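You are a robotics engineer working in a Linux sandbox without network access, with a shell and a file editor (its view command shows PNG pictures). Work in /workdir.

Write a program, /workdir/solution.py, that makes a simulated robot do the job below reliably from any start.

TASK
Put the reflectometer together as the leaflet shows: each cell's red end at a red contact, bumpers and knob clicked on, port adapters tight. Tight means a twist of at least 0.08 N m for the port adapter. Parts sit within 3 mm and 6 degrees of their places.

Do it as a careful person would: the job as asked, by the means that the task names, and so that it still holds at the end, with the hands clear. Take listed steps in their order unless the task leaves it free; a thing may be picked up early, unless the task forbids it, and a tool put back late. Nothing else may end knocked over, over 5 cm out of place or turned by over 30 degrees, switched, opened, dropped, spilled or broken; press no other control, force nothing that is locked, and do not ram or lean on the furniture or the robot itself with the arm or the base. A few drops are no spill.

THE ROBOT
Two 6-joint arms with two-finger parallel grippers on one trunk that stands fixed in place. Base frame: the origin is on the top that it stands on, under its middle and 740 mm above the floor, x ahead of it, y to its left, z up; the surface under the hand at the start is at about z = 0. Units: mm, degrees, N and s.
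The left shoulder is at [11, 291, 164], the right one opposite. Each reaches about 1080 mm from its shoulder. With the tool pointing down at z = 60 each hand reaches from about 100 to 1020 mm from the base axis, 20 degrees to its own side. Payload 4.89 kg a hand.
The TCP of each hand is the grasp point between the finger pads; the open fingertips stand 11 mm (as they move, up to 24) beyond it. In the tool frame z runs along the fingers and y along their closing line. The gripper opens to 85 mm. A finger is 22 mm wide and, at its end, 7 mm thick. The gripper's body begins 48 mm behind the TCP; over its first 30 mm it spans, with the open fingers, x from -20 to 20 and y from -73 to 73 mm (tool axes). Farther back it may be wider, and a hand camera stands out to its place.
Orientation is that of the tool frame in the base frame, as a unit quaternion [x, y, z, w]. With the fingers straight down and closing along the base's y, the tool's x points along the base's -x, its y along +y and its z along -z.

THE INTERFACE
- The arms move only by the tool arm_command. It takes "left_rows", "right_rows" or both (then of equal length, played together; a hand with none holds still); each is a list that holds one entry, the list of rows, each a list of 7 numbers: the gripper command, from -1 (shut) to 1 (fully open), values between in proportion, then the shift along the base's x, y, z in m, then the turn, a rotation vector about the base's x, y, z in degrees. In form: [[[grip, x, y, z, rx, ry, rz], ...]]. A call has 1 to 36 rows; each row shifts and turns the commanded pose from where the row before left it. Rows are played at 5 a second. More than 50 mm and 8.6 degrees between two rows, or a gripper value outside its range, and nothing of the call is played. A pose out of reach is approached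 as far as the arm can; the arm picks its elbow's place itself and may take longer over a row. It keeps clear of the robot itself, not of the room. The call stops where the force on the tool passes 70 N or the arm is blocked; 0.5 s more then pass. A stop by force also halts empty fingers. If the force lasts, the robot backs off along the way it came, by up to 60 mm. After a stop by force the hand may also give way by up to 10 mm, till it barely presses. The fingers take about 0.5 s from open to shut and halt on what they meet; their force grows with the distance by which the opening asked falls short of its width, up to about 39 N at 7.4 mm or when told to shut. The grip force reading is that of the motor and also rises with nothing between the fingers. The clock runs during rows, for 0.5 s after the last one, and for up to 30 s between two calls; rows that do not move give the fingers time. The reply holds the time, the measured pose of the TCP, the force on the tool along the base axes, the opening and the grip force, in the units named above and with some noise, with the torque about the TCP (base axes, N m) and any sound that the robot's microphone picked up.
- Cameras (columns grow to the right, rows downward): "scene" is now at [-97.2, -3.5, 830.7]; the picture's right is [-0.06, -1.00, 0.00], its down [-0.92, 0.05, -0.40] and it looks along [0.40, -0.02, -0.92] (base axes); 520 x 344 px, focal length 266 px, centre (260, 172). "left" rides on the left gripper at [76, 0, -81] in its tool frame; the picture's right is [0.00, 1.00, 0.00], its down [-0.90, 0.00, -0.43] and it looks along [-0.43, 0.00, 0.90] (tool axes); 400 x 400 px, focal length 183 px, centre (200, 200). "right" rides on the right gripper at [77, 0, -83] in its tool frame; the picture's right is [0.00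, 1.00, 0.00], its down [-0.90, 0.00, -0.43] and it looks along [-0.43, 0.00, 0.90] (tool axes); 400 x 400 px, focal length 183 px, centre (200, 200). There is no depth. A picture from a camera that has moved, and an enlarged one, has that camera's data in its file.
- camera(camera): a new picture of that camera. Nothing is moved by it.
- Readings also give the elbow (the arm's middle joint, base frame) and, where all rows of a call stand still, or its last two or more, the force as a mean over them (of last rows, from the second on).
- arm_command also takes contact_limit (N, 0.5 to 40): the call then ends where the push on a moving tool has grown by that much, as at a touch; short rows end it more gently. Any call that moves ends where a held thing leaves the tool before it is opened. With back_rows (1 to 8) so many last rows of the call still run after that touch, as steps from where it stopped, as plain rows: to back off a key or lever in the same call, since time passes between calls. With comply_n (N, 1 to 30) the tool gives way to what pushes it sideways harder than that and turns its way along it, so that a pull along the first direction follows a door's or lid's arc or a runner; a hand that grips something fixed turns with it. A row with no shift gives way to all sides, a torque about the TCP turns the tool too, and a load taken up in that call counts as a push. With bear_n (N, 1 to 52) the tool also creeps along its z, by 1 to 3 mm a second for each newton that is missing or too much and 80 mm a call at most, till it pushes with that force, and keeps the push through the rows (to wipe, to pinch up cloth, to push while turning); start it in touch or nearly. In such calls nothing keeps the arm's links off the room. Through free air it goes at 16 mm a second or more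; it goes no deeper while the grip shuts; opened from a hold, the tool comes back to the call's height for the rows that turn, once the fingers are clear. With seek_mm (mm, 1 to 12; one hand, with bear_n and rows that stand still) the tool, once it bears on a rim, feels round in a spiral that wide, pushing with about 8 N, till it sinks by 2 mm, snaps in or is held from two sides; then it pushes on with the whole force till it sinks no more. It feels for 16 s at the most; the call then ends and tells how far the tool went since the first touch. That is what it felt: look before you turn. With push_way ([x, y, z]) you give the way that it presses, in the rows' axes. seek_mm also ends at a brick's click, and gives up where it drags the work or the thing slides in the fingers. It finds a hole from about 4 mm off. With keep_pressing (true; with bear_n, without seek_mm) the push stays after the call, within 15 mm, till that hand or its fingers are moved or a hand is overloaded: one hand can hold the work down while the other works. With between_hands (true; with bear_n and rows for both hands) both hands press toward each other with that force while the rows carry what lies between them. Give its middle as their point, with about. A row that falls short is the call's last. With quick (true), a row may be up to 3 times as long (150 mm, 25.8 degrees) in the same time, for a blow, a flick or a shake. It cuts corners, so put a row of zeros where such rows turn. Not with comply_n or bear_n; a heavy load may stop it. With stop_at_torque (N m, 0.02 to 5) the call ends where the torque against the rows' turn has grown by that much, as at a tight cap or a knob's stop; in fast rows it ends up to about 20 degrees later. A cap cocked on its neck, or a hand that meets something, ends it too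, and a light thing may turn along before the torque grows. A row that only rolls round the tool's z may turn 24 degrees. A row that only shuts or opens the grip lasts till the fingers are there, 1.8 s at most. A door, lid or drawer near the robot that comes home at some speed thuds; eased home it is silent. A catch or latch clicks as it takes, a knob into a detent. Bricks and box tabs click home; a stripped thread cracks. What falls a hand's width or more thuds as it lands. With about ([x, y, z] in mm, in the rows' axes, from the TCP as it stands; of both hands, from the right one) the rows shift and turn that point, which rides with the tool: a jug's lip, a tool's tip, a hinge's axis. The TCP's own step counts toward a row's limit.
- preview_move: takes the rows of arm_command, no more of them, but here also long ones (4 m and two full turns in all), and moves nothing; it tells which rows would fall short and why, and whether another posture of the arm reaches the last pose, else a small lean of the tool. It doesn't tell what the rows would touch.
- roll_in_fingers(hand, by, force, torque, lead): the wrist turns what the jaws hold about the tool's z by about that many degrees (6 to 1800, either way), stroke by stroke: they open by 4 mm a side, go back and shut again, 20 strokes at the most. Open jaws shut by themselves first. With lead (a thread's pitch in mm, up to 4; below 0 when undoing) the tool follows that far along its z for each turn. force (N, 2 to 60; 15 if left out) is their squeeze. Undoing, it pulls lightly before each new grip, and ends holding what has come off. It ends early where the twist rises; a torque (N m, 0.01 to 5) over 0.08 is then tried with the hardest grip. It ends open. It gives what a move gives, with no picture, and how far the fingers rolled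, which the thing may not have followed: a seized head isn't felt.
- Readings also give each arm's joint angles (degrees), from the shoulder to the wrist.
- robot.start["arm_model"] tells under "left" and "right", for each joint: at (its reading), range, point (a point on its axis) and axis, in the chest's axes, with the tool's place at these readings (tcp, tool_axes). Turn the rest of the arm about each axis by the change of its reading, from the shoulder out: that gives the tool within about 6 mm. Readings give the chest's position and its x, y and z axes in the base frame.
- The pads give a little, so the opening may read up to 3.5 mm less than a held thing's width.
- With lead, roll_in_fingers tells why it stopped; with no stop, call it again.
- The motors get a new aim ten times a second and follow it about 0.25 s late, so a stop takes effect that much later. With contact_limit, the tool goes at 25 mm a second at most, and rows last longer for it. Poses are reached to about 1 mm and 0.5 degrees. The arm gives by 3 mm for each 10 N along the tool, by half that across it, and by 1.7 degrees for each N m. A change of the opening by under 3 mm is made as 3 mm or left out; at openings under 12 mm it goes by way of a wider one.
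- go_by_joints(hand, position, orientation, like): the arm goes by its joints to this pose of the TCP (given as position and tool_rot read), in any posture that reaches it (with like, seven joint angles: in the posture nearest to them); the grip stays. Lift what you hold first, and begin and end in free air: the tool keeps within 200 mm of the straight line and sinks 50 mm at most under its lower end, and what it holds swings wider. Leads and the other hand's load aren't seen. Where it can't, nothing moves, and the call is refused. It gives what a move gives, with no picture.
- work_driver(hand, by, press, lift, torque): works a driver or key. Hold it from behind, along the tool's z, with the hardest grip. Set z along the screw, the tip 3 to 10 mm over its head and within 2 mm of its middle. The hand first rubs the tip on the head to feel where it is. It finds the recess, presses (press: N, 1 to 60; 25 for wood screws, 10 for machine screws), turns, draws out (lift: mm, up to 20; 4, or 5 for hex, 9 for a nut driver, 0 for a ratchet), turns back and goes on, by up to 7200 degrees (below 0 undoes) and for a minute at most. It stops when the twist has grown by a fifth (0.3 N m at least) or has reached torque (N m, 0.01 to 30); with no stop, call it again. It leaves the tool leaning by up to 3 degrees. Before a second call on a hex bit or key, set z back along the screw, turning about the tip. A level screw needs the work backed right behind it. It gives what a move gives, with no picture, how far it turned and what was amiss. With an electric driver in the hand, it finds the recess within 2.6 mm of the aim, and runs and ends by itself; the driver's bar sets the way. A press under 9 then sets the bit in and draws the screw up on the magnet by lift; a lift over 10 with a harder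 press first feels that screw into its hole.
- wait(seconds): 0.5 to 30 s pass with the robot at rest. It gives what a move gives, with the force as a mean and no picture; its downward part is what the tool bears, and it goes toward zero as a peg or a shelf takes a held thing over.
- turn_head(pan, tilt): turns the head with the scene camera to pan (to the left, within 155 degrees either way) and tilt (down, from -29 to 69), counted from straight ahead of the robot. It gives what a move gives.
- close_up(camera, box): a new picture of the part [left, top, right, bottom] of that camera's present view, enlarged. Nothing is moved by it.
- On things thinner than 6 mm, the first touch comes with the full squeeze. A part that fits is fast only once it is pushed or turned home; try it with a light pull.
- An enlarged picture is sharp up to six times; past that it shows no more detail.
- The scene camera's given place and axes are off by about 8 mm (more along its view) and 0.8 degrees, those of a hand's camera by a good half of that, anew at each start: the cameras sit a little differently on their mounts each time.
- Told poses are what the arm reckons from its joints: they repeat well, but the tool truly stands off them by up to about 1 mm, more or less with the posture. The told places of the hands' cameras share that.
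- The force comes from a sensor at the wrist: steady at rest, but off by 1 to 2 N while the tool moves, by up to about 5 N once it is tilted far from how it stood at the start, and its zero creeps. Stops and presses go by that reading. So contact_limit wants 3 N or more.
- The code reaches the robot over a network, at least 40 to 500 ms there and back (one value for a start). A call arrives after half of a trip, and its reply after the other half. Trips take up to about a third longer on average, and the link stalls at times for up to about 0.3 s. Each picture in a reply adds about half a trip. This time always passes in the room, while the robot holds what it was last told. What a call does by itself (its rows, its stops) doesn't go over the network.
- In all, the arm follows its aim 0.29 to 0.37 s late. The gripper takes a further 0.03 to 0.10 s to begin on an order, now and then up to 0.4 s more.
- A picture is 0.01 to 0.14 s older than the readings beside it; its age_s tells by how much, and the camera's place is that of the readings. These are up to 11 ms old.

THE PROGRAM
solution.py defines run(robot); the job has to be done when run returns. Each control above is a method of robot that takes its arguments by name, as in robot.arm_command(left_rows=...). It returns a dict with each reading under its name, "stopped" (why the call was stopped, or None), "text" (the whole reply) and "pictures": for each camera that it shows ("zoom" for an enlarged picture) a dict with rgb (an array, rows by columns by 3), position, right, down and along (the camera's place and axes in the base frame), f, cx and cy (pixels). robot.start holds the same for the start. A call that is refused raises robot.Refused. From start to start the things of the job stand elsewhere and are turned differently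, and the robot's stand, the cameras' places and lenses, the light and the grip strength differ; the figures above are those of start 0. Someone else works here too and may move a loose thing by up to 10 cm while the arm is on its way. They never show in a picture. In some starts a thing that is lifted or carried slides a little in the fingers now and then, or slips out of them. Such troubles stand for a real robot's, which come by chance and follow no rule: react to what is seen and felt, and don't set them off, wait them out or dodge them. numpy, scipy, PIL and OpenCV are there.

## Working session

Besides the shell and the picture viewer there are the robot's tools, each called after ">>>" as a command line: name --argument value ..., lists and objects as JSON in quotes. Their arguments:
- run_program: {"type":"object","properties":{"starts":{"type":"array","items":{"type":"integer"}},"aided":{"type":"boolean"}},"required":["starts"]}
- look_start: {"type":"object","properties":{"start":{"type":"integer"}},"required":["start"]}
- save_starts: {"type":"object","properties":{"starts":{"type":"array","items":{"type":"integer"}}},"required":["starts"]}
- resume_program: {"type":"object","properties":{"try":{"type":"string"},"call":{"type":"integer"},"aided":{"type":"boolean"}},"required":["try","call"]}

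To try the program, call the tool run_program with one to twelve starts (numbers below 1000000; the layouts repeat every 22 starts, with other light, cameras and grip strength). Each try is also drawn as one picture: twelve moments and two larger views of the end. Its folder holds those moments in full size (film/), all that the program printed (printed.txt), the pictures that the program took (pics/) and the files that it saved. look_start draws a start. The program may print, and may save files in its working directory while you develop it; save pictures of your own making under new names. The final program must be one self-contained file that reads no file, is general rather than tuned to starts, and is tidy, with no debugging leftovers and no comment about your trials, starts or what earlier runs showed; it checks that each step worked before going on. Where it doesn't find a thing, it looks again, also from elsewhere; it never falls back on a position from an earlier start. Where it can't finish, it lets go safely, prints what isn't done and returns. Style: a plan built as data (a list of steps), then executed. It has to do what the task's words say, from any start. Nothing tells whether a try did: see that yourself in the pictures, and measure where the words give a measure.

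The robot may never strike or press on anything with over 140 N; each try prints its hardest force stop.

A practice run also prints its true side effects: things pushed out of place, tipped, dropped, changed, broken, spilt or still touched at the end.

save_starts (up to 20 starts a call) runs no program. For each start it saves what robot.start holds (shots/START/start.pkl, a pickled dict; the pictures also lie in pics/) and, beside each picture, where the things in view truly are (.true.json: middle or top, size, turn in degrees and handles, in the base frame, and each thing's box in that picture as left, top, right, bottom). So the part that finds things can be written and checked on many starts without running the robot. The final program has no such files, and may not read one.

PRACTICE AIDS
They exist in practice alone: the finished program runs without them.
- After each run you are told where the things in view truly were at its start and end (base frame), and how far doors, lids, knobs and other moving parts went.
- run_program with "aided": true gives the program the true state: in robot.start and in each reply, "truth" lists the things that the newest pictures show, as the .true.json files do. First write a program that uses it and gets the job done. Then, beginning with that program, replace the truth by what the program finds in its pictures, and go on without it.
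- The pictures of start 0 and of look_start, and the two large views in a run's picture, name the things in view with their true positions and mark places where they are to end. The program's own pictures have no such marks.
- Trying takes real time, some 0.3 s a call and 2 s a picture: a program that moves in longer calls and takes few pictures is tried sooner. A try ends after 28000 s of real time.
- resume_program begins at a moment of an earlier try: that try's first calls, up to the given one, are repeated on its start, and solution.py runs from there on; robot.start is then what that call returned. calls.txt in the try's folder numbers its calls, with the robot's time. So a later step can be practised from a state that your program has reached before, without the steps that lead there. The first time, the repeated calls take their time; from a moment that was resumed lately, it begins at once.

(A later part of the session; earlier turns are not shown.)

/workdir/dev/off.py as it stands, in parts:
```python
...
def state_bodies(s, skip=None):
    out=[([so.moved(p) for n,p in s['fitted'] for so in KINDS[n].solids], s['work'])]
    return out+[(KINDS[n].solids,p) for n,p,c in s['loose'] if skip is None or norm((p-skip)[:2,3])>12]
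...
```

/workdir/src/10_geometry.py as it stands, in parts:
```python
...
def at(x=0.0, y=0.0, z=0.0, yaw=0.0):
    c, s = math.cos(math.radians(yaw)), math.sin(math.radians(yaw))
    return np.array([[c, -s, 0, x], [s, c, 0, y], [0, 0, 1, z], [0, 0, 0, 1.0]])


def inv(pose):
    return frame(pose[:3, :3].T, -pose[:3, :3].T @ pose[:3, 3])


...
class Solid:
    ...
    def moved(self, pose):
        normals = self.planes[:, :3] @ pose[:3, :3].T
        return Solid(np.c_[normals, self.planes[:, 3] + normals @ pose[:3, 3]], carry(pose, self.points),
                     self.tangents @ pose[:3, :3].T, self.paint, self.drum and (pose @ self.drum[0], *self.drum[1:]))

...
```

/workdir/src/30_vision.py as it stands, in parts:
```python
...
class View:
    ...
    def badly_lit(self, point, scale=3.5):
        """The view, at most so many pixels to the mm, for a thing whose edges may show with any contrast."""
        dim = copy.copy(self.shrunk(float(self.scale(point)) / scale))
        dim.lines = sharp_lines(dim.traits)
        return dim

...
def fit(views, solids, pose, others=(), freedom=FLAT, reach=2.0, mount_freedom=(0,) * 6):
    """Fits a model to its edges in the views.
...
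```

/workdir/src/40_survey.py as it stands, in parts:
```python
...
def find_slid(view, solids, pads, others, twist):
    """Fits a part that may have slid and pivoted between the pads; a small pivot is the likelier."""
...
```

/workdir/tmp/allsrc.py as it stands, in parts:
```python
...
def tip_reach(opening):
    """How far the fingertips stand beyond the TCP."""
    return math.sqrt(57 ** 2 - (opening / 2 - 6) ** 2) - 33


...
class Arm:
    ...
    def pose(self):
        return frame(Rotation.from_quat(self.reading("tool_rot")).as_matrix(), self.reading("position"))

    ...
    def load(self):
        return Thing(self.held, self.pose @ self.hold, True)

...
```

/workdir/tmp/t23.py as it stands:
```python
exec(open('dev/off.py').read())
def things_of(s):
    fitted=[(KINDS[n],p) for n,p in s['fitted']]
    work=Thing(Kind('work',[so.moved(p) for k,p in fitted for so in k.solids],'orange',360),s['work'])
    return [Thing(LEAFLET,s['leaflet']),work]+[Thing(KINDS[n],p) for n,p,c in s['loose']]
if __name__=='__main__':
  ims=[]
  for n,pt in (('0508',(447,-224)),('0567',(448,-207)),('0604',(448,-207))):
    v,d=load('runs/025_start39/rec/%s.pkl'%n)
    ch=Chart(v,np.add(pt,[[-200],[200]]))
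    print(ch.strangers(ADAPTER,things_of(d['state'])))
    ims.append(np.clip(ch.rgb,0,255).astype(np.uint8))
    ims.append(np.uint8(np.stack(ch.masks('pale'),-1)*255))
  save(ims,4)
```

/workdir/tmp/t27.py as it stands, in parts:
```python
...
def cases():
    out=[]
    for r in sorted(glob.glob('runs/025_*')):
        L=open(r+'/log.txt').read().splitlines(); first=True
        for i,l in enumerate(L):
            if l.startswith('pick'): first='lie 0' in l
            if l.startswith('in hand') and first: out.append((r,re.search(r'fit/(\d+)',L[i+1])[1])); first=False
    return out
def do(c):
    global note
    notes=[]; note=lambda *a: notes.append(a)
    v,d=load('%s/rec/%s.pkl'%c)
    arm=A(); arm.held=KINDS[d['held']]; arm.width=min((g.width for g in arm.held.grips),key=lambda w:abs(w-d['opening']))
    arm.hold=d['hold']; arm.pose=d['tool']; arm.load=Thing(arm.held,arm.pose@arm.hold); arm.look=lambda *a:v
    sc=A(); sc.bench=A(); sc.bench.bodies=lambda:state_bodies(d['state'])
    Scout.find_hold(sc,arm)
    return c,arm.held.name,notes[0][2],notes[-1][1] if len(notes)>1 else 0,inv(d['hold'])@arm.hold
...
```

```bash
cd /workdir && cat > tmp/t29.py <<'E'
exec(open('tmp/t27.py').read().split("def do(")[0])
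def do(c):
    v,d=load('%s/rec/%s.pkl'%c); k=KINDS[d['held']]; w=min((g.width for g in k.grips),key=lambda w:abs(w-d['opening']))
    pads=at(z=tip_reach(w)-6); sol=[s.moved(inv(pads)@d['hold']) for s in k.solids]; o=state_bodies(d['state']); pose=d['tool']@pads; tw=float(k.period>0)
    b=v.badly_lit(pose[:3,3]); f=fit([b],sol,pose,o,(0.8,1,.4,.5*tw,2*tw,tw)); s=find_slid(b,sol,pose,o,tw)
    L=open(c[0]+'/log.txt').read().split('fit/'+c[1])[-1]; L=L.split('\n===')[0]
    out=re.findall(r'\n((?:proud|sought) .*)',L)[:2]
    P=lambda r:((r.pose@inv(pads)@d['hold'])-(d['tool']@d['hold']))[:3,3]
    old=[x for x in OLD if x[0]==c][0][4]; oldw=((d['tool']@d['hold']@old)-(d['tool']@d['hold']))[:3,3]
    return s.support-f.support,'%s:%s %-7s %.2f %.2f used %s plain %s slid %s %s'%(c[0][-2:],c[1],k.name[:7],f.support,s.support,np.round(oldw,1),np.round(P(f)[:2],1),np.round(P(s),1),' '.join(out).replace('True','').replace('proud','p'))
OLD=pickle.load(open('tmp/hold_old.pkl','rb'))
with mp.Pool(2) as P: R=P.map(do,cases())
for g,s in sorted(R,reverse=True):
    if g>.09 or 'sought' in s: print(re.sub(' +',' ',s))
E
python3 tmp/t29.py
```

```text
28:0259 red key 0.24 0.85 used [-1.9 -0.5 1.3] plain [-0.4 -0.1] slid [-1.9 -0.4 1.1] p 0.79 [0.10 0.11]
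23:0242 blue ke 0.21 0.80 used [ 1.7 -0.6 5.2] plain [-0.7 -0.3] slid [-1.4 -0.3 2.5] p 9.58 [0.38 -0.19] sought 2.58 [3.08 -1.29]
46:0442 corner 0.32 0.84 used [-1.6 -2.3 -6.6] plain [0.5 0.4] slid [-1.2 -1.9 -5.4] p 6.94 [0.01 0.24] sought -2.66 [-1.49 -1.46]
22:0451 corner 0.42 0.87 used [ 0.8 -2.7 -5.2] plain [-0.2 0.5] slid [ 0.2 -1.7 -3.9] p -0.50 [0.35 -0.39]
28:0111 cell 0.59 0.99 used [ 0.4 -0.2 -3.4] plain [-0.4 0.4] slid [ 0.4 -0.2 -3.5] p -0.06 [0.46 0.09]
30:0203 red key 0.18 0.57 used [-1.9 -0.5 5.3] plain [0.4 0.1] slid [-3.2 -1.2 6.5] p 9.51 [-0.11 0.29] sought 2.71 [-3.61 -1.01]
51:0137 detecto 0.51 0.88 used [-0.4 -0.5 -3.5] plain [0.2 1.4] slid [-0.4 -0.2 -3.1] p -0.17 [0.25 -0.02]
51:0390 corner 0.61 0.92 used [-1. 0.8 0.2] plain [-0.7 0.8] slid [-1.7 2.1 -1.5] p 0.62 [0.26 -0.08]
27:0387 corner 0.59 0.89 used [ 1.1 -1.4 -4.2] plain [-0.5 0.6] slid [ 1.5 -1.9 -4.4] p 11.06 [-0.30 0.31] sought 2.36 [-1.20 1.31]
42:0358 corner 0.60 0.87 used [0.7 0.8 0.1] plain [0.4 0.6] slid [ 1.9 2.3 -1.8] p -0.03 [0.69 0.06]
51:0360 corner 0.67 0.91 used [ 0.5 -0.3 0. ] plain [-0.1 -0.2] slid [ 2.2 -2.4 -3.1] p 0.20 [0.29 -0.03]
30:0448 corner 0.63 0.85 used [ 0.5 -0.5 -0.1] plain [ 0.5 -0.4] slid [-1.2 -1.6 -2.8] p 0.19 [-0.03 -0.02]
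39:0394 corner 0.68 0.90 used [-0.6 0.6 0. ] plain [-0.5 0.4] slid [-1.7 1.5 -1.9] p 0.34 [-0.20 0.08]
25:0213 red key 0.66 0.88 used [-0.8 -0.7 -0.2] plain [-0.6 -0.6] slid [ 1.4 0.4 -2.9] p 7.05 [-0.09 -0.10] sought 1.65 [-4.49 -1.20]
27:0445 corner 0.63 0.84 used [ 0.2 -0.7 -0.1] plain [ 0. -0.6] slid [ 1.8 1.9 -4.1] p 10.92 [-0.41 -0.30] sought 2.42 [-1.21 -1.40]
28:0504 corner 0.62 0.82 used [ 0.6 0. -0. ] plain [ 0.5 -0.1] slid [ 1.7 0.6 -1.4] p 0.33 [0.33 0.34]
30:0392 corner 0.66 0.86 used [-0.7 0.2 0. ] plain [-0.4 0.3] slid [-1.8 2. -2.8] p 7.41 [-0.19 -0.20] sought 0.31 [-1.69 -1.00]
30:0421 corner 0.68 0.88 used [1.3 0.3 0.1] plain [0.7 0.6] slid [ 2.3 1.8 -1.8] p 0.15 [0.47 -0.06]
28:0421 corner 0.74 0.94 used [ 0.7 -0.5 0.1] plain [ 0.6 -0.2] slid [ 2.5 -1.8 -2.4] p 0.49 [0.19 0.41]
23:0427 corner 0.63 0.82 used [-0.2 -0.4 0. ] plain [-0.2 -0.3] slid [-1.3 -0.9 -1.4] p 0.88 [-0.03 -0.24]
51:0418 corner 0.63 0.82 used [-0.3 0.5 -0. ] plain [-0.4 0.4] slid [ 0.3 1.5 -1.5] p -0.13 [0.33 -0.13]
23:0455 corner 0.65 0.84 used [ 0.7 -0.4 0.1] plain [ 0.6 -0.2] slid [ 1.6 -1. -1. ] p 0.07 [0.04 -0.29]
51:0450 corner 0.64 0.83 used [ 0.3 -0.4 -0.1] plain [ 0.2 -0.4] slid [ 1.5 0.4 -1.8] p 0.45 [0.41 0.09]
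53:0041 cell 0.76 0.94 used [0.1 1. 0.2] plain [0.1 1. ] slid [0.1 1.1 0.5] p -0.83 [0.09 0.17]
23:0482 corner 0.71 0.89 used [-0.1 -0.1 -0.1] plain [-0.2 -0. ] slid [ 0.7 -0.6 -1.7] p -0.15 [0.15 0.06]
23:0304 display 0.75 0.93 used [-0.2 -0.5 0.1] plain [-0.2 -0.5] slid [-0.6 -0.5 0.5] p 0.24 [0.26 0.26]
28:0282 blue ke 0.66 0.83 used [ 0.6 -0.3 -0.2] plain [ 0.6 -0.4] slid [ 0.1 -0.2 -0.3] p -0.36 [0.14 0.10]
22:0363 corner 0.72 0.88 used [-0.9 -0.5 0.1] plain [-0.7 -0.4] slid [-2.6 -1.1 -1.9] p 0.69 [-0.44 -0.04]
48:0386 corner 0.68 0.84 used [-0.5 -0.3 0. ] plain [-0.7 0.1] slid [-1.8 -1.3 -2. ] p 0.30 [-0.36 -0.15]
25:0414 corner 0.74 0.89 used [ 0.5 -0.2 -0.1] plain [ 0.1 -0.1] slid [ 1.6 0.9 -2.1] p 10.07 [-0.42 -0.03] sought 0.47 [1.88 -1.23]
25:0355 corner 0.76 0.91 used [ 0.2 -0.4 -0.1] plain [ 0.1 -0.1] slid [ 0.9 -1.2 -1.4] p 7.38 [0.17 -0.57] sought 0.08 [0.67 -1.67]
39:0423 corner 0.76 0.90 used [-0.3 -0.1 -0.1] plain [-0.3 -0.2] slid [-1.4 0.9 -2.1] p 0.07 [0.31 -0.06]
46:0356 corner 0.76 0.90 used [ 0.2 -0.1 -0.1] plain [-0. -0.] slid [ 1.1 -1.1 -2. ] p 0.03 [0.08 -0.06]
42:0385 corner 0.71 0.85 used [0.4 0.3 0. ] plain [0.3 0.2] slid [ 1.6 1.9 -2. ] p 7.57 [0.01 -0.24] sought 0.27 [-1.19 0.06]
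39:0450 corner 0.73 0.86 used [ 0.5 -0.1 -0. ] plain [0. 0.1] slid [ 1.5 1.1 -2.3] p 0.10 [0.05 0.09]
53:0564 corner 0.70 0.83 used [0.5 0.2 0. ] plain [0.4 0.1] slid [ 1.8 2.3 -3. ] p 8.21 [1.03 -0.44] sought 0.11 [1.63 -1.24]
51:0161 keypad 0.47 0.60 used [-0.7 0.5 -0.4] plain [-0.7 0.5] slid [-1.8 0.6 1.8] p 0.04 [0.26 0.43]
53:0594 corner 0.71 0.84 used [-0.1 -0.2 -0.1] plain [-0.1 -0.2] slid [-1.3 1.2 -2.2] p -0.07 [0.03 -0.05]
48:0442 corner 0.71 0.83 used [ 0.6 0.2 -0. ] plain [0.4 0.3] slid [ 1.4 -0.3 -0.8] p 0.45 [0.18 -0.20]
23:0398 corner 0.65 0.77 used [-0.8 -1. 0.2] plain [-0.8 -0.8] slid [-2.3 -1.8 -1.8] p 0.54 [0.12 -0.21]
39:0478 corner 0.77 0.89 used [ 0.4 -0.1 -0. ] plain [0. 0.1] slid [ 1.1 0.5 -1.2] p 0.66 [0.26 0.16]
27:0415 corner 0.77 0.89 used [ 0.2 -0.1 -0.1] plain [ 0.1 -0.2] slid [ 0.9 0.9 -1.9] p 0.66 [0.04 0.14]
53:0532 corner 0.73 0.84 used [-0. -0.3 -0.1] plain [-0.1 -0.2] slid [ 0.8 0.3 -1.3] p 8.24 [0.09 0.09] sought -0.16 [-0.51 1.59]
46:0268 green k 0.61 0.72 used [0.2 1. 0.2] plain [0.2 1. ] slid [ 1.2 2.4 -1.5] p -0.09 [-0.22 0.17]
51:0088 cell 0.76 0.87 used [-0.5 0.5 -0.1] plain [-0.5 0.5] slid [-0. 0.5 -0.7] p 0.12 [-0.04 -0.05]
28:0448 corner 0.80 0.90 used [ 0.7 -0.3 0. ] plain [ 0.6 -0. ] slid [ 1.9 -1.2 -1.7] p 0.26 [0.38 0.28]
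46:0384 corner 0.81 0.92 used [ 0.3 -0.5 -0. ] plain [ 0.1 -0.4] slid [ 1.2 -1. -1.4] p 7.20 [0.17 0.36] sought 0.20 [0.37 1.16]
27:0360 corner 0.83 0.94 used [ 0.5 -0.1 -0.1] plain [0.2 0. ] slid [ 1.3 -1. -1.6] p 0.18 [0.12 -0.22]
22:0135 detecto 0.90 1.00 used [-0.1 -0.5 -0.1] plain [-0.1 -0.5] slid [ 0.3 -0.8 -0.6] p 3.17 [0.41 0.07] p 3.38 [-0.19 0.77]
48:0414 corner 0.76 0.86 used [ 0.7 0.2 -0. ] plain [0.6 0.5] slid [ 1.5 -0.4 -1.3] p 0.45 [0.18 -0.11]
53:0623 corner 0.68 0.78 used [-0.3 0.7 0.1] plain [-0.1 0.7] slid [-1.1 1.7 -1.1] p 4.75 [0.70 0.77] sought 0.35 [1.90 -0.13]
28:0475 corner 0.80 0.89 used [ 0.4 -0.2 -0.1] plain [ 0.1 -0.3] slid [ 1.4 0.7 -1.8] p 6.92 [-0.09 0.47] sought 0.02 [-1.79 -0.03]
51:0273 green k 0.67 0.76 used [ 0.5 -0.6 0. ] plain [ 0.6 -0.6] slid [ 1.2 -0.3 -1.3] p -0.36 [0.58 0.18]
30:0362 corner 0.77 0.85 used [-0.2 -0.5 -0.1] plain [-0.1 -0.4] slid [-1.3 1. -2.6] p 7.31 [0.22 0.07] sought 0.11 [-1.28 -1.13]
25:0196 red key 0.69 0.73 used [ 0.5 -0.3 -0. ] plain [ 0.5 -0.3] slid [ 0.1 -0.1 1.7] p 7.05 [-0.09 -0.10] sought 1.65 [-4.49 -1.20]
48:0544 jog kno 0.93 0.96 used [ 0.6 -0.1 0.2] plain [ 0.6 -0.1] slid [ 0.9 -0. 0.1] p 7.60 [-0.20 0.14] sought -0.60 [0.70 -0.76]
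28:0618 jog kno 0.79 0.80 used [0.5 0. 0.2] plain [0.5 0. ] slid [0.3 0.1 0.5] p 7.34 [0.17 -0.14] sought -0.76 [0.47 1.46]
25:0386 corner 0.90 0.90 used [ 0.5 -0.3 -0. ] plain [ 0.4 -0.1] slid [ 0.4 -0.1 0.2] p 9.62 [0.02 0.17] sought 0.02 [1.62 0.07]
53:0270 red key 0.86 0.84 used [0. 0.7 0.2] plain [-0. 0.8] slid [-0.1 0.9 0.2] p 10.88 [-0.25 -0.02] sought 3.58 [0.05 -3.22]
```

```bash
cd /workdir && ls && wc -l src/* && cat build.py && cat dev/ed.py
```

```text
build.py
dev
dl
fx
lg
mont.py
pics
pix
runs
sh.py
shots
solution.py
src
st
start0
summ.py
tmp
    15 src/00_head.py
   220 src/10_geometry.py
   160 src/20_parts.py
   278 src/30_vision.py
   240 src/40_survey.py
   259 src/50_arm.py
   320 src/55_planner.py
   202 src/58_scout.py
   281 src/60_job.py
  1975 total
"""build.py final | dev [resume_state.pkl] [stop] [patchfile]"""
import sys,glob,re
mode=sys.argv[1]
parts=[open(f).read().rstrip('\n')+'\n' for f in sorted(glob.glob('src/*.py'))]
s=parts[0]+'\n'+'\n\n'.join(parts[1:])
if mode=='final':
    s=''.join(l for l in s.splitlines(True) if '#DEV' not in l)
else:
    a=dict(x.split('=') for x in sys.argv[2:])
    s+='\nRESUME=%r\nSTOP=%r\n'%(a.get('resume') and '/workdir/'+a['resume'],int(a.get('stop',0)))+open('dev/harness.py').read()
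    if 'patch' in a: s+=open(a['patch']).read()
open('solution.py','w').write(s)
compile(s,'solution.py','exec')
def sub(f,a,b):
    f=[g for g in __import__('glob').glob('/workdir/src/*.py') if f in g][0] if '/' not in f else f
    s=open(f).read(); assert s.count(a)==1,(f,a,s.count(a)); open(f,'w').write(s.replace(a,b))
def between_marks(f,a,b,new):
    f=[g for g in __import__('glob').glob('/workdir/src/*.py') if f in g][0] if '/' not in f else f
    s=open(f).read(); assert s.count(a)==1,(a,s.count(a)); i=s.index(a); j=s.index(b,i) if b else len(s); open(f,'w').write(s[:i]+new+s[j:])
```

```bash
cd /workdir && cat src/00_head* src/10_geometry* src/20_parts*
```

```text
"""Assembles the reflectometer as its leaflet shows."""

import contextlib
import copy
import functools
import itertools
import math
from collections import namedtuple
from dataclasses import dataclass

import cv2
import numpy as np
from numpy.linalg import norm
from scipy.spatial.transform import Rotation

# --------------------------------------------------------------------------- poses

UP = np.array([0.0, 0.0, 1.0])


def spin(vector):
    return Rotation.from_rotvec(vector, degrees=True).as_matrix()


def spin_of(matrix):
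    return Rotation.from_matrix(matrix[:3, :3]).as_rotvec(degrees=True)


def frame(rotation=None, position=(0, 0, 0)):
    pose = np.eye(4)
    pose[:3, 3] = position
    if rotation is not None:
        pose[:3, :3] = rotation[:3, :3]
    return pose


def at(x=0.0, y=0.0, z=0.0, yaw=0.0):
    c, s = math.cos(math.radians(yaw)), math.sin(math.radians(yaw))
    return np.array([[c, -s, 0, x], [s, c, 0, y], [0, 0, 1, z], [0, 0, 0, 1.0]])


def inv(pose):
    return frame(pose[:3, :3].T, -pose[:3, :3].T @ pose[:3, 3])


def carry(pose, points):
    return np.asarray(points, float) @ pose[:3, :3].T + pose[:3, 3]


def unit(vectors):
    return vectors / (norm(vectors, axis=-1, keepdims=True) + 1e-12)


def wrap(angle, period=360.0):
    return (angle + period / 2) % period - period / 2


def yaw_of(pose):
    return math.degrees(math.atan2(-pose[0, 1], pose[1, 1]))


def tilt_of(pose):
    return math.degrees(math.acos(np.clip(pose[2, 2], -1, 1)))


def shifted(pose, shift):
    return frame(pose, pose[:3, 3] + shift)


def nudged(pose, step):
    """The pose shifted by step[:3] and turned by step[3:], both in its own axes."""
    return pose @ frame(spin(step[3:]), step[:3])


# --------------------------------------------------------------------------- solids

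PAINT = {
    "table": (122, 127, 136), "hole": (55, 57, 62), "black": (58, 58, 62), "finger": (25, 25, 25),
    "white": (232, 230, 230), "grey": (155, 158, 164), "knob": (200, 203, 212), "glass": (160, 163, 172),
    "tray": (220, 214, 202), "steel": (212, 212, 218), "chrome": (212, 212, 218), "brass": (242, 212, 120),
    "gilt": (235, 195, 90), "orange": (240, 112, 45), "red": (205, 48, 52), "yellow": (250, 205, 60),
    "green": (50, 160, 72), "blue": (45, 75, 200), "teal": (50, 122, 146), "board": (42, 118, 66),
}
OTHER_LIGHT = {**PAINT, "steel": (118, 119, 124), "glass": (42, 52, 68), "brass": PAINT["white"]}
SIDE_PAINT = {"steel": (77, 77, 81), "brass": (85, 62, 20), "knob": (135, 138, 146), "tray": (140, 136, 128)}
MIRRORS = ("chrome", "gilt")


class Solid:
    """A convex piece of a part: its bounding planes, and points and tangents along its edges."""

    def __init__(self, planes, points, tangents, paint, drum=None):
        self.planes, self.points, self.tangents = np.array(planes, float), points, tangents
        self.paint, self.drum = paint, drum
        self.middle = (points.max(0) + points.min(0)) / 2
        self.radius = norm(points - self.middle, axis=1).max() * 1.1 + 0.5

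    def moved(self, pose):
        normals = self.planes[:, :3] @ pose[:3, :3].T
        return Solid(np.c_[normals, self.planes[:, 3] + normals @ pose[:3, 3]], carry(pose, self.points),
                     self.tangents @ pose[:3, :3].T, self.paint, self.drum and (pose @ self.drum[0], *self.drum[1:]))

    def edges(self, eye):
        """Edge points and tangents, with the outline that a drum's side has from the eye."""
        if self.drum is None or self.drum[1] < 2.5:
            return self.points, self.tangents
        foot, height, r0, r1 = self.drum
        x, y, z = carry(inv(foot), eye)
        count = int(min(height / 2.1 + 1, 14))
        share = np.tile((np.arange(count) + 0.5) / count, 2)
        graze = math.acos(np.clip((r0 + (r1 - r0) * z / height) / (math.hypot(x, y) + 1e-6), -1, 1))
        angle = math.atan2(y, x) + np.repeat([graze, -graze], count)
        out = np.c_[np.cos(angle), np.sin(angle), 0 * angle]
        side = out * (r1 - r0) + UP * height
        return (np.vstack([self.points, carry(foot, out * r0 + side * share[:, None])]),
                np.vstack([self.tangents, unit(side) @ foot[:3, :3].T]))

    def cloud(self):
        """Points on the edges, round a drum's side and all over the first face, which is the top."""
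        normal, across = self.planes[0, :3], unit(np.cross(self.planes[0, :3], self.planes[2, :3]))
        axes = np.array([across, np.cross(normal, across)])
        spans = [np.linspace(a.min() + 0.01, a.max() - 0.01, int(min(np.ptp(a) / 3.5, 50)) + 2)
                 for a in axes @ self.points.T]
        grid = np.stack(np.meshgrid(*spans), -1).reshape(-1, 2) @ axes + normal * self.planes[0, 3]
        rings = int(self.drum[1] / 5) if self.drum else 0
        edges = np.linspace(*np.split(self.points, 2), rings + 2) if rings else [self.points]
        return np.vstack([*edges, grid[np.all(grid @ self.planes[:, :3].T < self.planes[:, 3] + 0.01, 1)]])


def prism(corners, z0, z1, paint):
    """An upright prism over a convex, anticlockwise polygon."""
    planes, points, tangents = [[0, 0, 1, z1], [0, 0, -1, -z0]], [], []
    for a, b in zip(corners, corners[1:] + corners[:1]):
        out = unit(np.array([b[1] - a[1], a[0] - b[0]], float))
        planes.append([*out, 0, out @ a])
        lines = [((*a, z1), (*b, z1)), ((*a, z0), (*b, z0)), ((*a, z0), (*a, z1))]
        for start, end in np.array(lines[:3 if z1 - z0 > 0.5 else 1], float):
            count = int(min(norm(end - start) / 2.9 + 1, 14))
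            points.append(start + np.outer((np.arange(count) + 0.7) / (count + 0.4), end - start))
            tangents.append(np.tile(unit(end - start), (count, 1)))
    return Solid(planes, np.vstack(points), np.vstack(tangents), paint)


def box(x, y, long, wide, z0, z1, paint):
    corners = [(x + i * long / 2, y + j * wide / 2) for i, j in ((1, 1), (-1, 1), (-1, -1), (1, -1))]
    return prism(corners, z0, z1, paint)


def drum(x, y, radius, z0, z1, paint, top=None):
    """An upright cylinder, or a cone's stump where the top has a radius of its own."""
    top = radius if top is None else top
    slope = (radius - top) / (z1 - z0)
    planes = [[0, 0, 1, z1], [0, 0, -1, -z0]]
    for angle in np.linspace(0, 2 * np.pi, 24, endpoint=False):
        c, s = math.cos(angle), math.sin(angle)
        planes.append(np.array([c, s, slope, c * x + s * y + radius + slope * z0]) / math.hypot(1, slope))
    angle = np.linspace(0, 2 * np.pi, int(8.1 + 2.3 * radius), endpoint=False)
    out = np.c_[np.cos(angle), np.sin(angle), 0 * angle]
    rims = [[x, y, z1] + out * top, [x, y, z0] + out * radius][:2 if z1 - z0 > 0.5 else 1]
    tangents = np.tile(np.cross(UP, out), (len(rims), 1))
    return Solid(planes, np.vstack(rims), tangents, paint, (at(x, y, z0), z1 - z0, radius, top))


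def blunt(radius, z0, shoulder, z1, top, paint, x=0, y=0):
    """An upright cylinder with a chamfer from its shoulder to its top."""
    return [drum(x, y, radius, z0, shoulder, paint), drum(x, y, radius, shoulder, z1, paint, top)]


def patch(x, y, long, wide, z, paint):
    return box(x, y, long, wide, z, z + 0.05, paint)


def disc(x, y, radius, z, paint):
    return drum(x, y, radius, z, z + 0.05, paint)


def fence(x, y, long, wide, thick, z0, z1, paint):
    """Four walls round a rectangle of the given inner size."""
    return ([box(x + s * (long + thick) / 2, y, thick, wide + 2 * thick, z0, z1, paint) for s in (1, -1)]
            + [box(x, y + s * (wide + thick) / 2, long, thick, z0, z1, paint) for s in (1, -1)])


def octagon(x, y, cut):
    half = [(x, y - cut), (x - cut, y), (cut - x, y), (-x, y - cut)]
    return half + [(-a, -b) for a, b in half]


def corners_of(x, y):
    return [(x, y), (-x, -y), (-x, y), (x, -y)]


def palettes(solids):
    """The colours that a thing may show: bare metal and glass may glare or not."""
    return (PAINT, OTHER_LIGHT) if solids[0].paint in ("steel", "brass") else (PAINT,)


# For each ray: how far it goes, and the shaded colour, the body and the normal of what it meets,
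# and whether that is a metal side that mirrors its surroundings.
Hits = namedtuple("Hits", "depth colour owner normal mirror")


def cast(bodies, eye, rays, palette=PAINT):
    """What unit rays from the eye meet of (solids, pose) bodies."""
    depth, owner, mirror = np.full(len(rays), 1e6), np.full(len(rays), -1), np.zeros(len(rays), bool)
    colour, normal = np.tile(np.array(PAINT["table"], float), (len(rays), 1)), np.tile(UP, (len(rays), 1))
    for index, (solids, pose) in enumerate(bodies):
        origin, ways = carry(inv(pose), eye), rays @ pose[:3, :3]
        to = np.array([solid.middle for solid in solids]) - origin
        passing = (to ** 2).sum(1) - (ways @ to.T) ** 2 < np.array([solid.radius for solid in solids]) ** 2
        for which in np.flatnonzero(passing.any(0)):
            solid, near = solids[which], np.flatnonzero(passing[:, which])
            rate = ways[near] @ solid.planes[:, :3].T + 1e-12
            reach = (solid.planes[:, 3] - solid.planes[:, :3] @ origin) / rate
            entering = np.where(rate < 0, reach, -np.inf)
            face, enter = entering.argmax(1), entering.max(1)
            hit = (enter < np.where(rate > 0, reach, np.inf).min(1)) & (enter > 0) & (enter < depth[near])
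            near = near[hit]
            depth[near], owner[near], normal[near] = enter[hit], index, solid.planes[face[hit], :3] @ pose[:3, :3].T
            upward = np.clip(normal[near, 2], 0, 1)
            mirror[near] = (upward < 0.9) & (solid.paint in MIRRORS)
            top = np.array((PAINT if index else palette)[solid.paint])
            side = np.array(SIDE_PAINT.get(solid.paint, 0.36 * top))
            colour[near] = side + np.outer(upward ** 2, top - side)
    return Hits(depth, colour, owner, normal, mirror)


def gap(boxes, pose, points, radii=0.0):
    """The least distance from posed boxes (low and high corners) to points or balls."""
    if not len(points):
        return np.inf
    local = carry(inv(pose), points)[:, None]
    outside = np.maximum(boxes[:, 0] - local, local - boxes[:, 1])
    distance = norm(np.maximum(outside, 0), axis=2) + np.minimum(outside.max(2), 0)
    return float((distance.min(1) - radii).min())

# --------------------------------------------------------------------------- the parts

# Where the fingertips go in a part's frame, the yaw of the hand there, the width held and a penalty.
Grip = namedtuple("Grip", "x y z yaw width cost", defaults=[0.0])


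class Kind:
    """A kind of thing: its model with the origin under its middle, its colour and its grips.

    It looks the same after each turn by period degrees; 0 means that it is round.
    A part that lies on another face is a kind of its own, which a quarter turn takes toward upright.
    """

    def __init__(self, name, solids, tint, period, grips=(), count=1):
        self.name, self.solids, self.tint, self.period = name, solids, tint, period
        self.grips, self.count = grips, count
        self.cloud = np.vstack([solid.cloud() for solid in solids])
        self.bounds = np.array([[self.cloud.min(0), self.cloud.max(0)]])
        self.size = np.ptp(self.cloud, axis=0)
        self.radius = norm(self.cloud[:, :2], axis=1).max()
        self.large = self.radius > 80
        self.turns = np.array([name != "cell", 1, period > 0], float)
        self.part, self.lies, self.righted, self.twin = self, [self], None, None

    def freedom(self, shift, turn):
        return (*shift, *(self.turns * turn))

    def tilted(self, turn):
        """The pose that turns the thing about its middle."""
        return frame(spin(turn), UP * self.size[2] / 2) @ at(z=-self.size[2] / 2)

    def tipped(self, axis, width, droop=0):
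        """Adds the way the part lies after a quarter turn and a droop about x or y, along which it has that width."""
        turn = at(z=(self.size[1 - axis] - self.size[2]) / 2) @ self.tilted(90 * np.eye(3)[axis])
        lying = frame(spin(droop * np.eye(3)[axis])) @ turn
        lying = shifted(lying, carry(turn, self.cloud).min(0) - carry(lying, self.cloud).min(0))
        grips = [Grip(0, 0, 6, 90 * axis - 90, width), Grip(0, 0, 6, 90 * axis, self.size[2])]
        kind = Kind(self.name, [solid.moved(lying) for solid in self.solids], self.tint,
                    self.part.period if self.righted else 360, grips if self.part.period else grips[:1])
        kind.part, kind.righted, kind.turns = self.part, (self, turn), np.round(abs(turn[:3, :3]) @ self.turns)
        self.part.lies.append(kind)
        return kind


POSTS = corners_of(98, 56)
BAYS = [(-66, 1), (-34, -1), (-2, 1)]
KEYS = {"green": (36, -6), "yellow": (64, -6), "blue": (36, -33), "red": (64, -33)}
PORTS = [(-56, 40), (-16, 40)]
SHAFT = (50, 27)


def back_shell():
    outer, inner = octagon(98, 56, 18), octagon(95, 53, 16.8)
    solids = [prism(inner, 0, 3, "black")]
    solids += [prism([outer[i - 1], outer[i], inner[i], inner[i - 1]], 0, 27, "black") for i in range(8)]
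    for x, y in POSTS:
        solids += [drum(x, y, 12, 0, 27, "orange"), *blunt(3, 27, 43, 44, 2.1, "chrome", x, y)]
    for x, y in corners_of(72, 44):
        solids += [drum(x, y, 4, 3, 24, "black"), drum(x, y, 1.7, 24, 31, "gilt", 1.1)]
    for x, red in BAYS:
        solids += [box(x, 35.2 * red, 14, 4, 3, 20, "red"), box(x, -35.2 * red, 14, 4, 3, 20, "chrome"),
                   patch(x, 22.6 * red, 7, 1.9, 3, "white"), patch(x, 22.6 * red, 1.9, 7, 3, "white"),
                   patch(x, -19.4 * red, 6.6, 3.3, 3, "white")]
        solids += [box(x + a, b, 3, 3, 3, 13, "black") for a, b in corners_of(11.1, 24)]
    return solids + fence(34, 0, 27, 61, 2.4, 3, 8, "grey") + fence(72, 0, 23, 39, 2.4, 3, 8, "grey")


def keypad_board():
    solids = [box(0, 0, 160, 100, 0, 2, "board"), *fence(-32, -4, 88.8, 56.8, 2.4, 2, 5, "white"),
              box(*SHAFT, 16, 16, 2, 11, "chrome"), drum(*SHAFT, 2.3, 11, 26.4, "gilt"),
              box(7, 41, 30, 14, 2, 12, "chrome")]
    solids += [disc(x, y, 2.6, 2, "hole") for x, y in corners_of(72, 44)]
    solids += [disc(*KEYS[colour], 10, 2, colour) for colour in ("green", "yellow", "red")]
    for x, y in KEYS.values():
        solids += blunt(2.5, 2, 7, 8, 1.8, "white", x, y)
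    chips = [(-44, 39, 14, 12), (-24, 39, 10, 10), (-50, -42, 14, 8), (-28, -42, 10, 8), (-8, -42, 14, 8)]
    return solids + [box(*chip, 2, 3.2, "black") for chip in chips]


def front_shell():
    solids = [prism(octagon(97.9, 55.9, 18.8), 0, 13, "teal"), patch(-32, -4, 81.7, 49.8, 13, "hole"),
              disc(*SHAFT, 4.4, 13, "hole"), box(-36, 40, 64, 20, 13, 23, "teal")]
    for x, y in POSTS:
        solids += [drum(x, y, 10.8, 0, 6, "teal"), disc(x, y, 4.35, 6, "hole")]
    solids += [disc(x, y, 8.1, 13, "hole") for x, y in KEYS.values()]
    return solids + [drum(x, y, 3.1, 23, 28.5, "chrome") for x, y in PORTS]


def cell():
    upright = [drum(0, 0, 9.2, -32.1, 19.1, "green"), drum(0, 0, 9.2, 19.1, 31.2, "red"),
               drum(0, 0, 7, -32.5, -32.1, "chrome"), drum(0, 0, 3, 31.2, 32.5, "chrome")]
    return [solid.moved(frame(spin([0, 90, 0]), (0, 0, 9.2))) for solid in upright]


def key_cap(colour):
    solids = [drum(0, 0, 9.1, 0, 2.7, colour, 8.9), *blunt(7.05, 2.7, 16.4, 19, 5.3, colour),
              disc(0, 0, 3.1, -0.05, "hole")]
    return Kind(colour + " key cap", solids, colour, 0, [Grip(0, 0, 6, 0, 14)])


def cell_tray():
    pegs = [box(x + a, b, 3, 3, 6, 16, "tray") for x in (-38, 0, 38) for a, b in corners_of(11.3, 24)]
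    return [box(0, 0, 126, 80, 0, 6, "tray"), *pegs]


BACK = Kind("back shell", back_shell(), "orange", 360)
CELL = Kind("cell", cell(), "green", 360,
            [*(Grip(x, 0, 4.5, 0, 18.4, abs(x) / 4) for x in (0, 7, -7)), Grip(0, 0, 3, 90, 65, 4)], 3)
LASER = Kind("laser module", [box(0, 0, 60.2, 26.2, 0, 16.8, "steel"), patch(0, 0, 52, 9, 16.8, "white")],
             "pale", 180, [Grip(0, 0, 7, 0, 26), Grip(0, 0, 7, 90, 60, 1)])
DETECTOR = Kind("detector module", [box(0, 0, 38.2, 22.2, 0, 16.8, "brass"), patch(0, 0, 30, 9, 16.8, "white")],
                "yellow pale", 180, [Grip(0, 0, 7, 0, 22), Grip(0, 0, 7, 90, 38)])
BOARD = Kind("keypad board", keypad_board(), "green", 360, [Grip(7, 41, 4, 90, 30)])
DISPLAY = Kind("display module", [box(0, 0, 88, 56, 0, 11, "steel"), patch(0, 0, 84, 52, 11, "glass")],
               "pale", 180, [Grip(0, 0, 4.5, 0, 56)])
CAPS = {colour: key_cap(colour) for colour in KEYS}
FRONT = Kind("front shell", front_shell(), "teal", 360, [Grip(-13, 40, 14.8, 0, 20)])
BUMPER = Kind("corner bumper", [*blunt(12.05, 0, 12.5, 15.7, 9.5, "orange"), disc(0, 0, 3.8, -0.05, "hole")],
              "orange", 0, [Grip(0, 0, 3, 0, 24)], 4)
ADAPTER = Kind("port adapter", [drum(0, 0, 9.9, 0, 12, "steel", 9.55), *blunt(5, 12, 18.2, 19, 4.4, "chrome"),
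                                disc(0, 0, 1.7, 19, "finger"), disc(0, 0, 4.1, -0.05, "finger")],
               "pale", 0, [Grip(0, 0, 3, 0, 19.5)], 2)
KNOB = Kind("jog knob", [*blunt(11.8, 0, 12.5, 14.3, 10.4, "knob"), disc(0, 0, 3.2, -0.05, "hole")],
            "pale", 0, [Grip(0, 0, 3, 0, 23.6)])
TRAY = Kind("cell tray", cell_tray(), "bright warm", 180)
STAND = Kind("board rest", [box(0, 0, 124, 72, 0, 4, "tray"), *(box(x, 0, 8, 72, 4, 15, "tray") for x in (55.5, -55.5))],
             "bright warm", 180)
LEAFLET_SLOPE, LEAFLET_FACE = frame(spin([0, -60, 0])), np.array([[(0, -211, 0), (303, 211, 3)]])
LEAFLET_PICTURES = [(48, 105), (48, -105), *itertools.product((128, 215), (-152, -50, 50, 152))]
LEAFLET = Kind("leaflet", [box(151.5, 0, 303, 422, 0, 3, "tray").moved(LEAFLET_SLOPE)], "warm", 360)
LEAFLET.cloud = LEAFLET.cloud * [0.85, 1.07, 1.04] - [3, 0, 0]  # Its light easel gets a wider berth.
LOOSE = [FRONT, BOARD, CELL, TRAY, STAND, DISPLAY, LASER, DETECTOR, *CAPS.values(), BUMPER, ADAPTER, KNOB]

for _part in (LASER, DETECTOR, BUMPER, KNOB):
    _part.twin = _part.tipped(0, _part.grips[-1].width).tipped(0, _part.grips[-1].width)
for _part in (LASER, DETECTOR):
    _part.tipped(1, _part.grips[0].width)
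for _part in CAPS.values():
    _part.tipped(1, 16.5, 8).tipped(1, 18.4, -8)
ADAPTER.tipped(1, 19.5).tipped(1, 19.5)
ADAPTER.tipped(1, 19.5, 35)

# --------------------------------------------------------------------------- the plan

# A part, the part that takes it, its seat on that, the depth of the fit (mm), how it is made fast
# and how far (mm) it stands proud of its seat until then.
Step = namedtuple("Step", "kind base seat depth finish rest", defaults=[None, 0.0])

PLAN = [
    *(Step(CELL, BACK, at(x, 0, 3, 90 * red), 17) for x, red in BAYS),
    Step(LASER, BACK, at(34, 0, 3, 90), 5),
    Step(DETECTOR, BACK, at(72, 0, 3, 90), 5),
    Step(BOARD, BACK, at(0, 0, 24), 7),
    *(Step(CAPS[colour], BOARD, at(*KEYS[colour], 2), 6) for colour in ("red", "blue", "yellow", "green")),
    Step(DISPLAY, BOARD, at(-32, -4, 2), 3),
    Step(FRONT, BACK, at(0, 0, 27), 17),
    *(Step(BUMPER, BACK, at(x, y, 33), 11, "click", 1.2) for x, y in POSTS),
    *(Step(ADAPTER, FRONT, at(x, y, 23), 5.5, "screw", 3.3) for x, y in PORTS),
    Step(KNOB, BOARD, at(*SHAFT, 17), 9.5, "click", 1.2),
]
```

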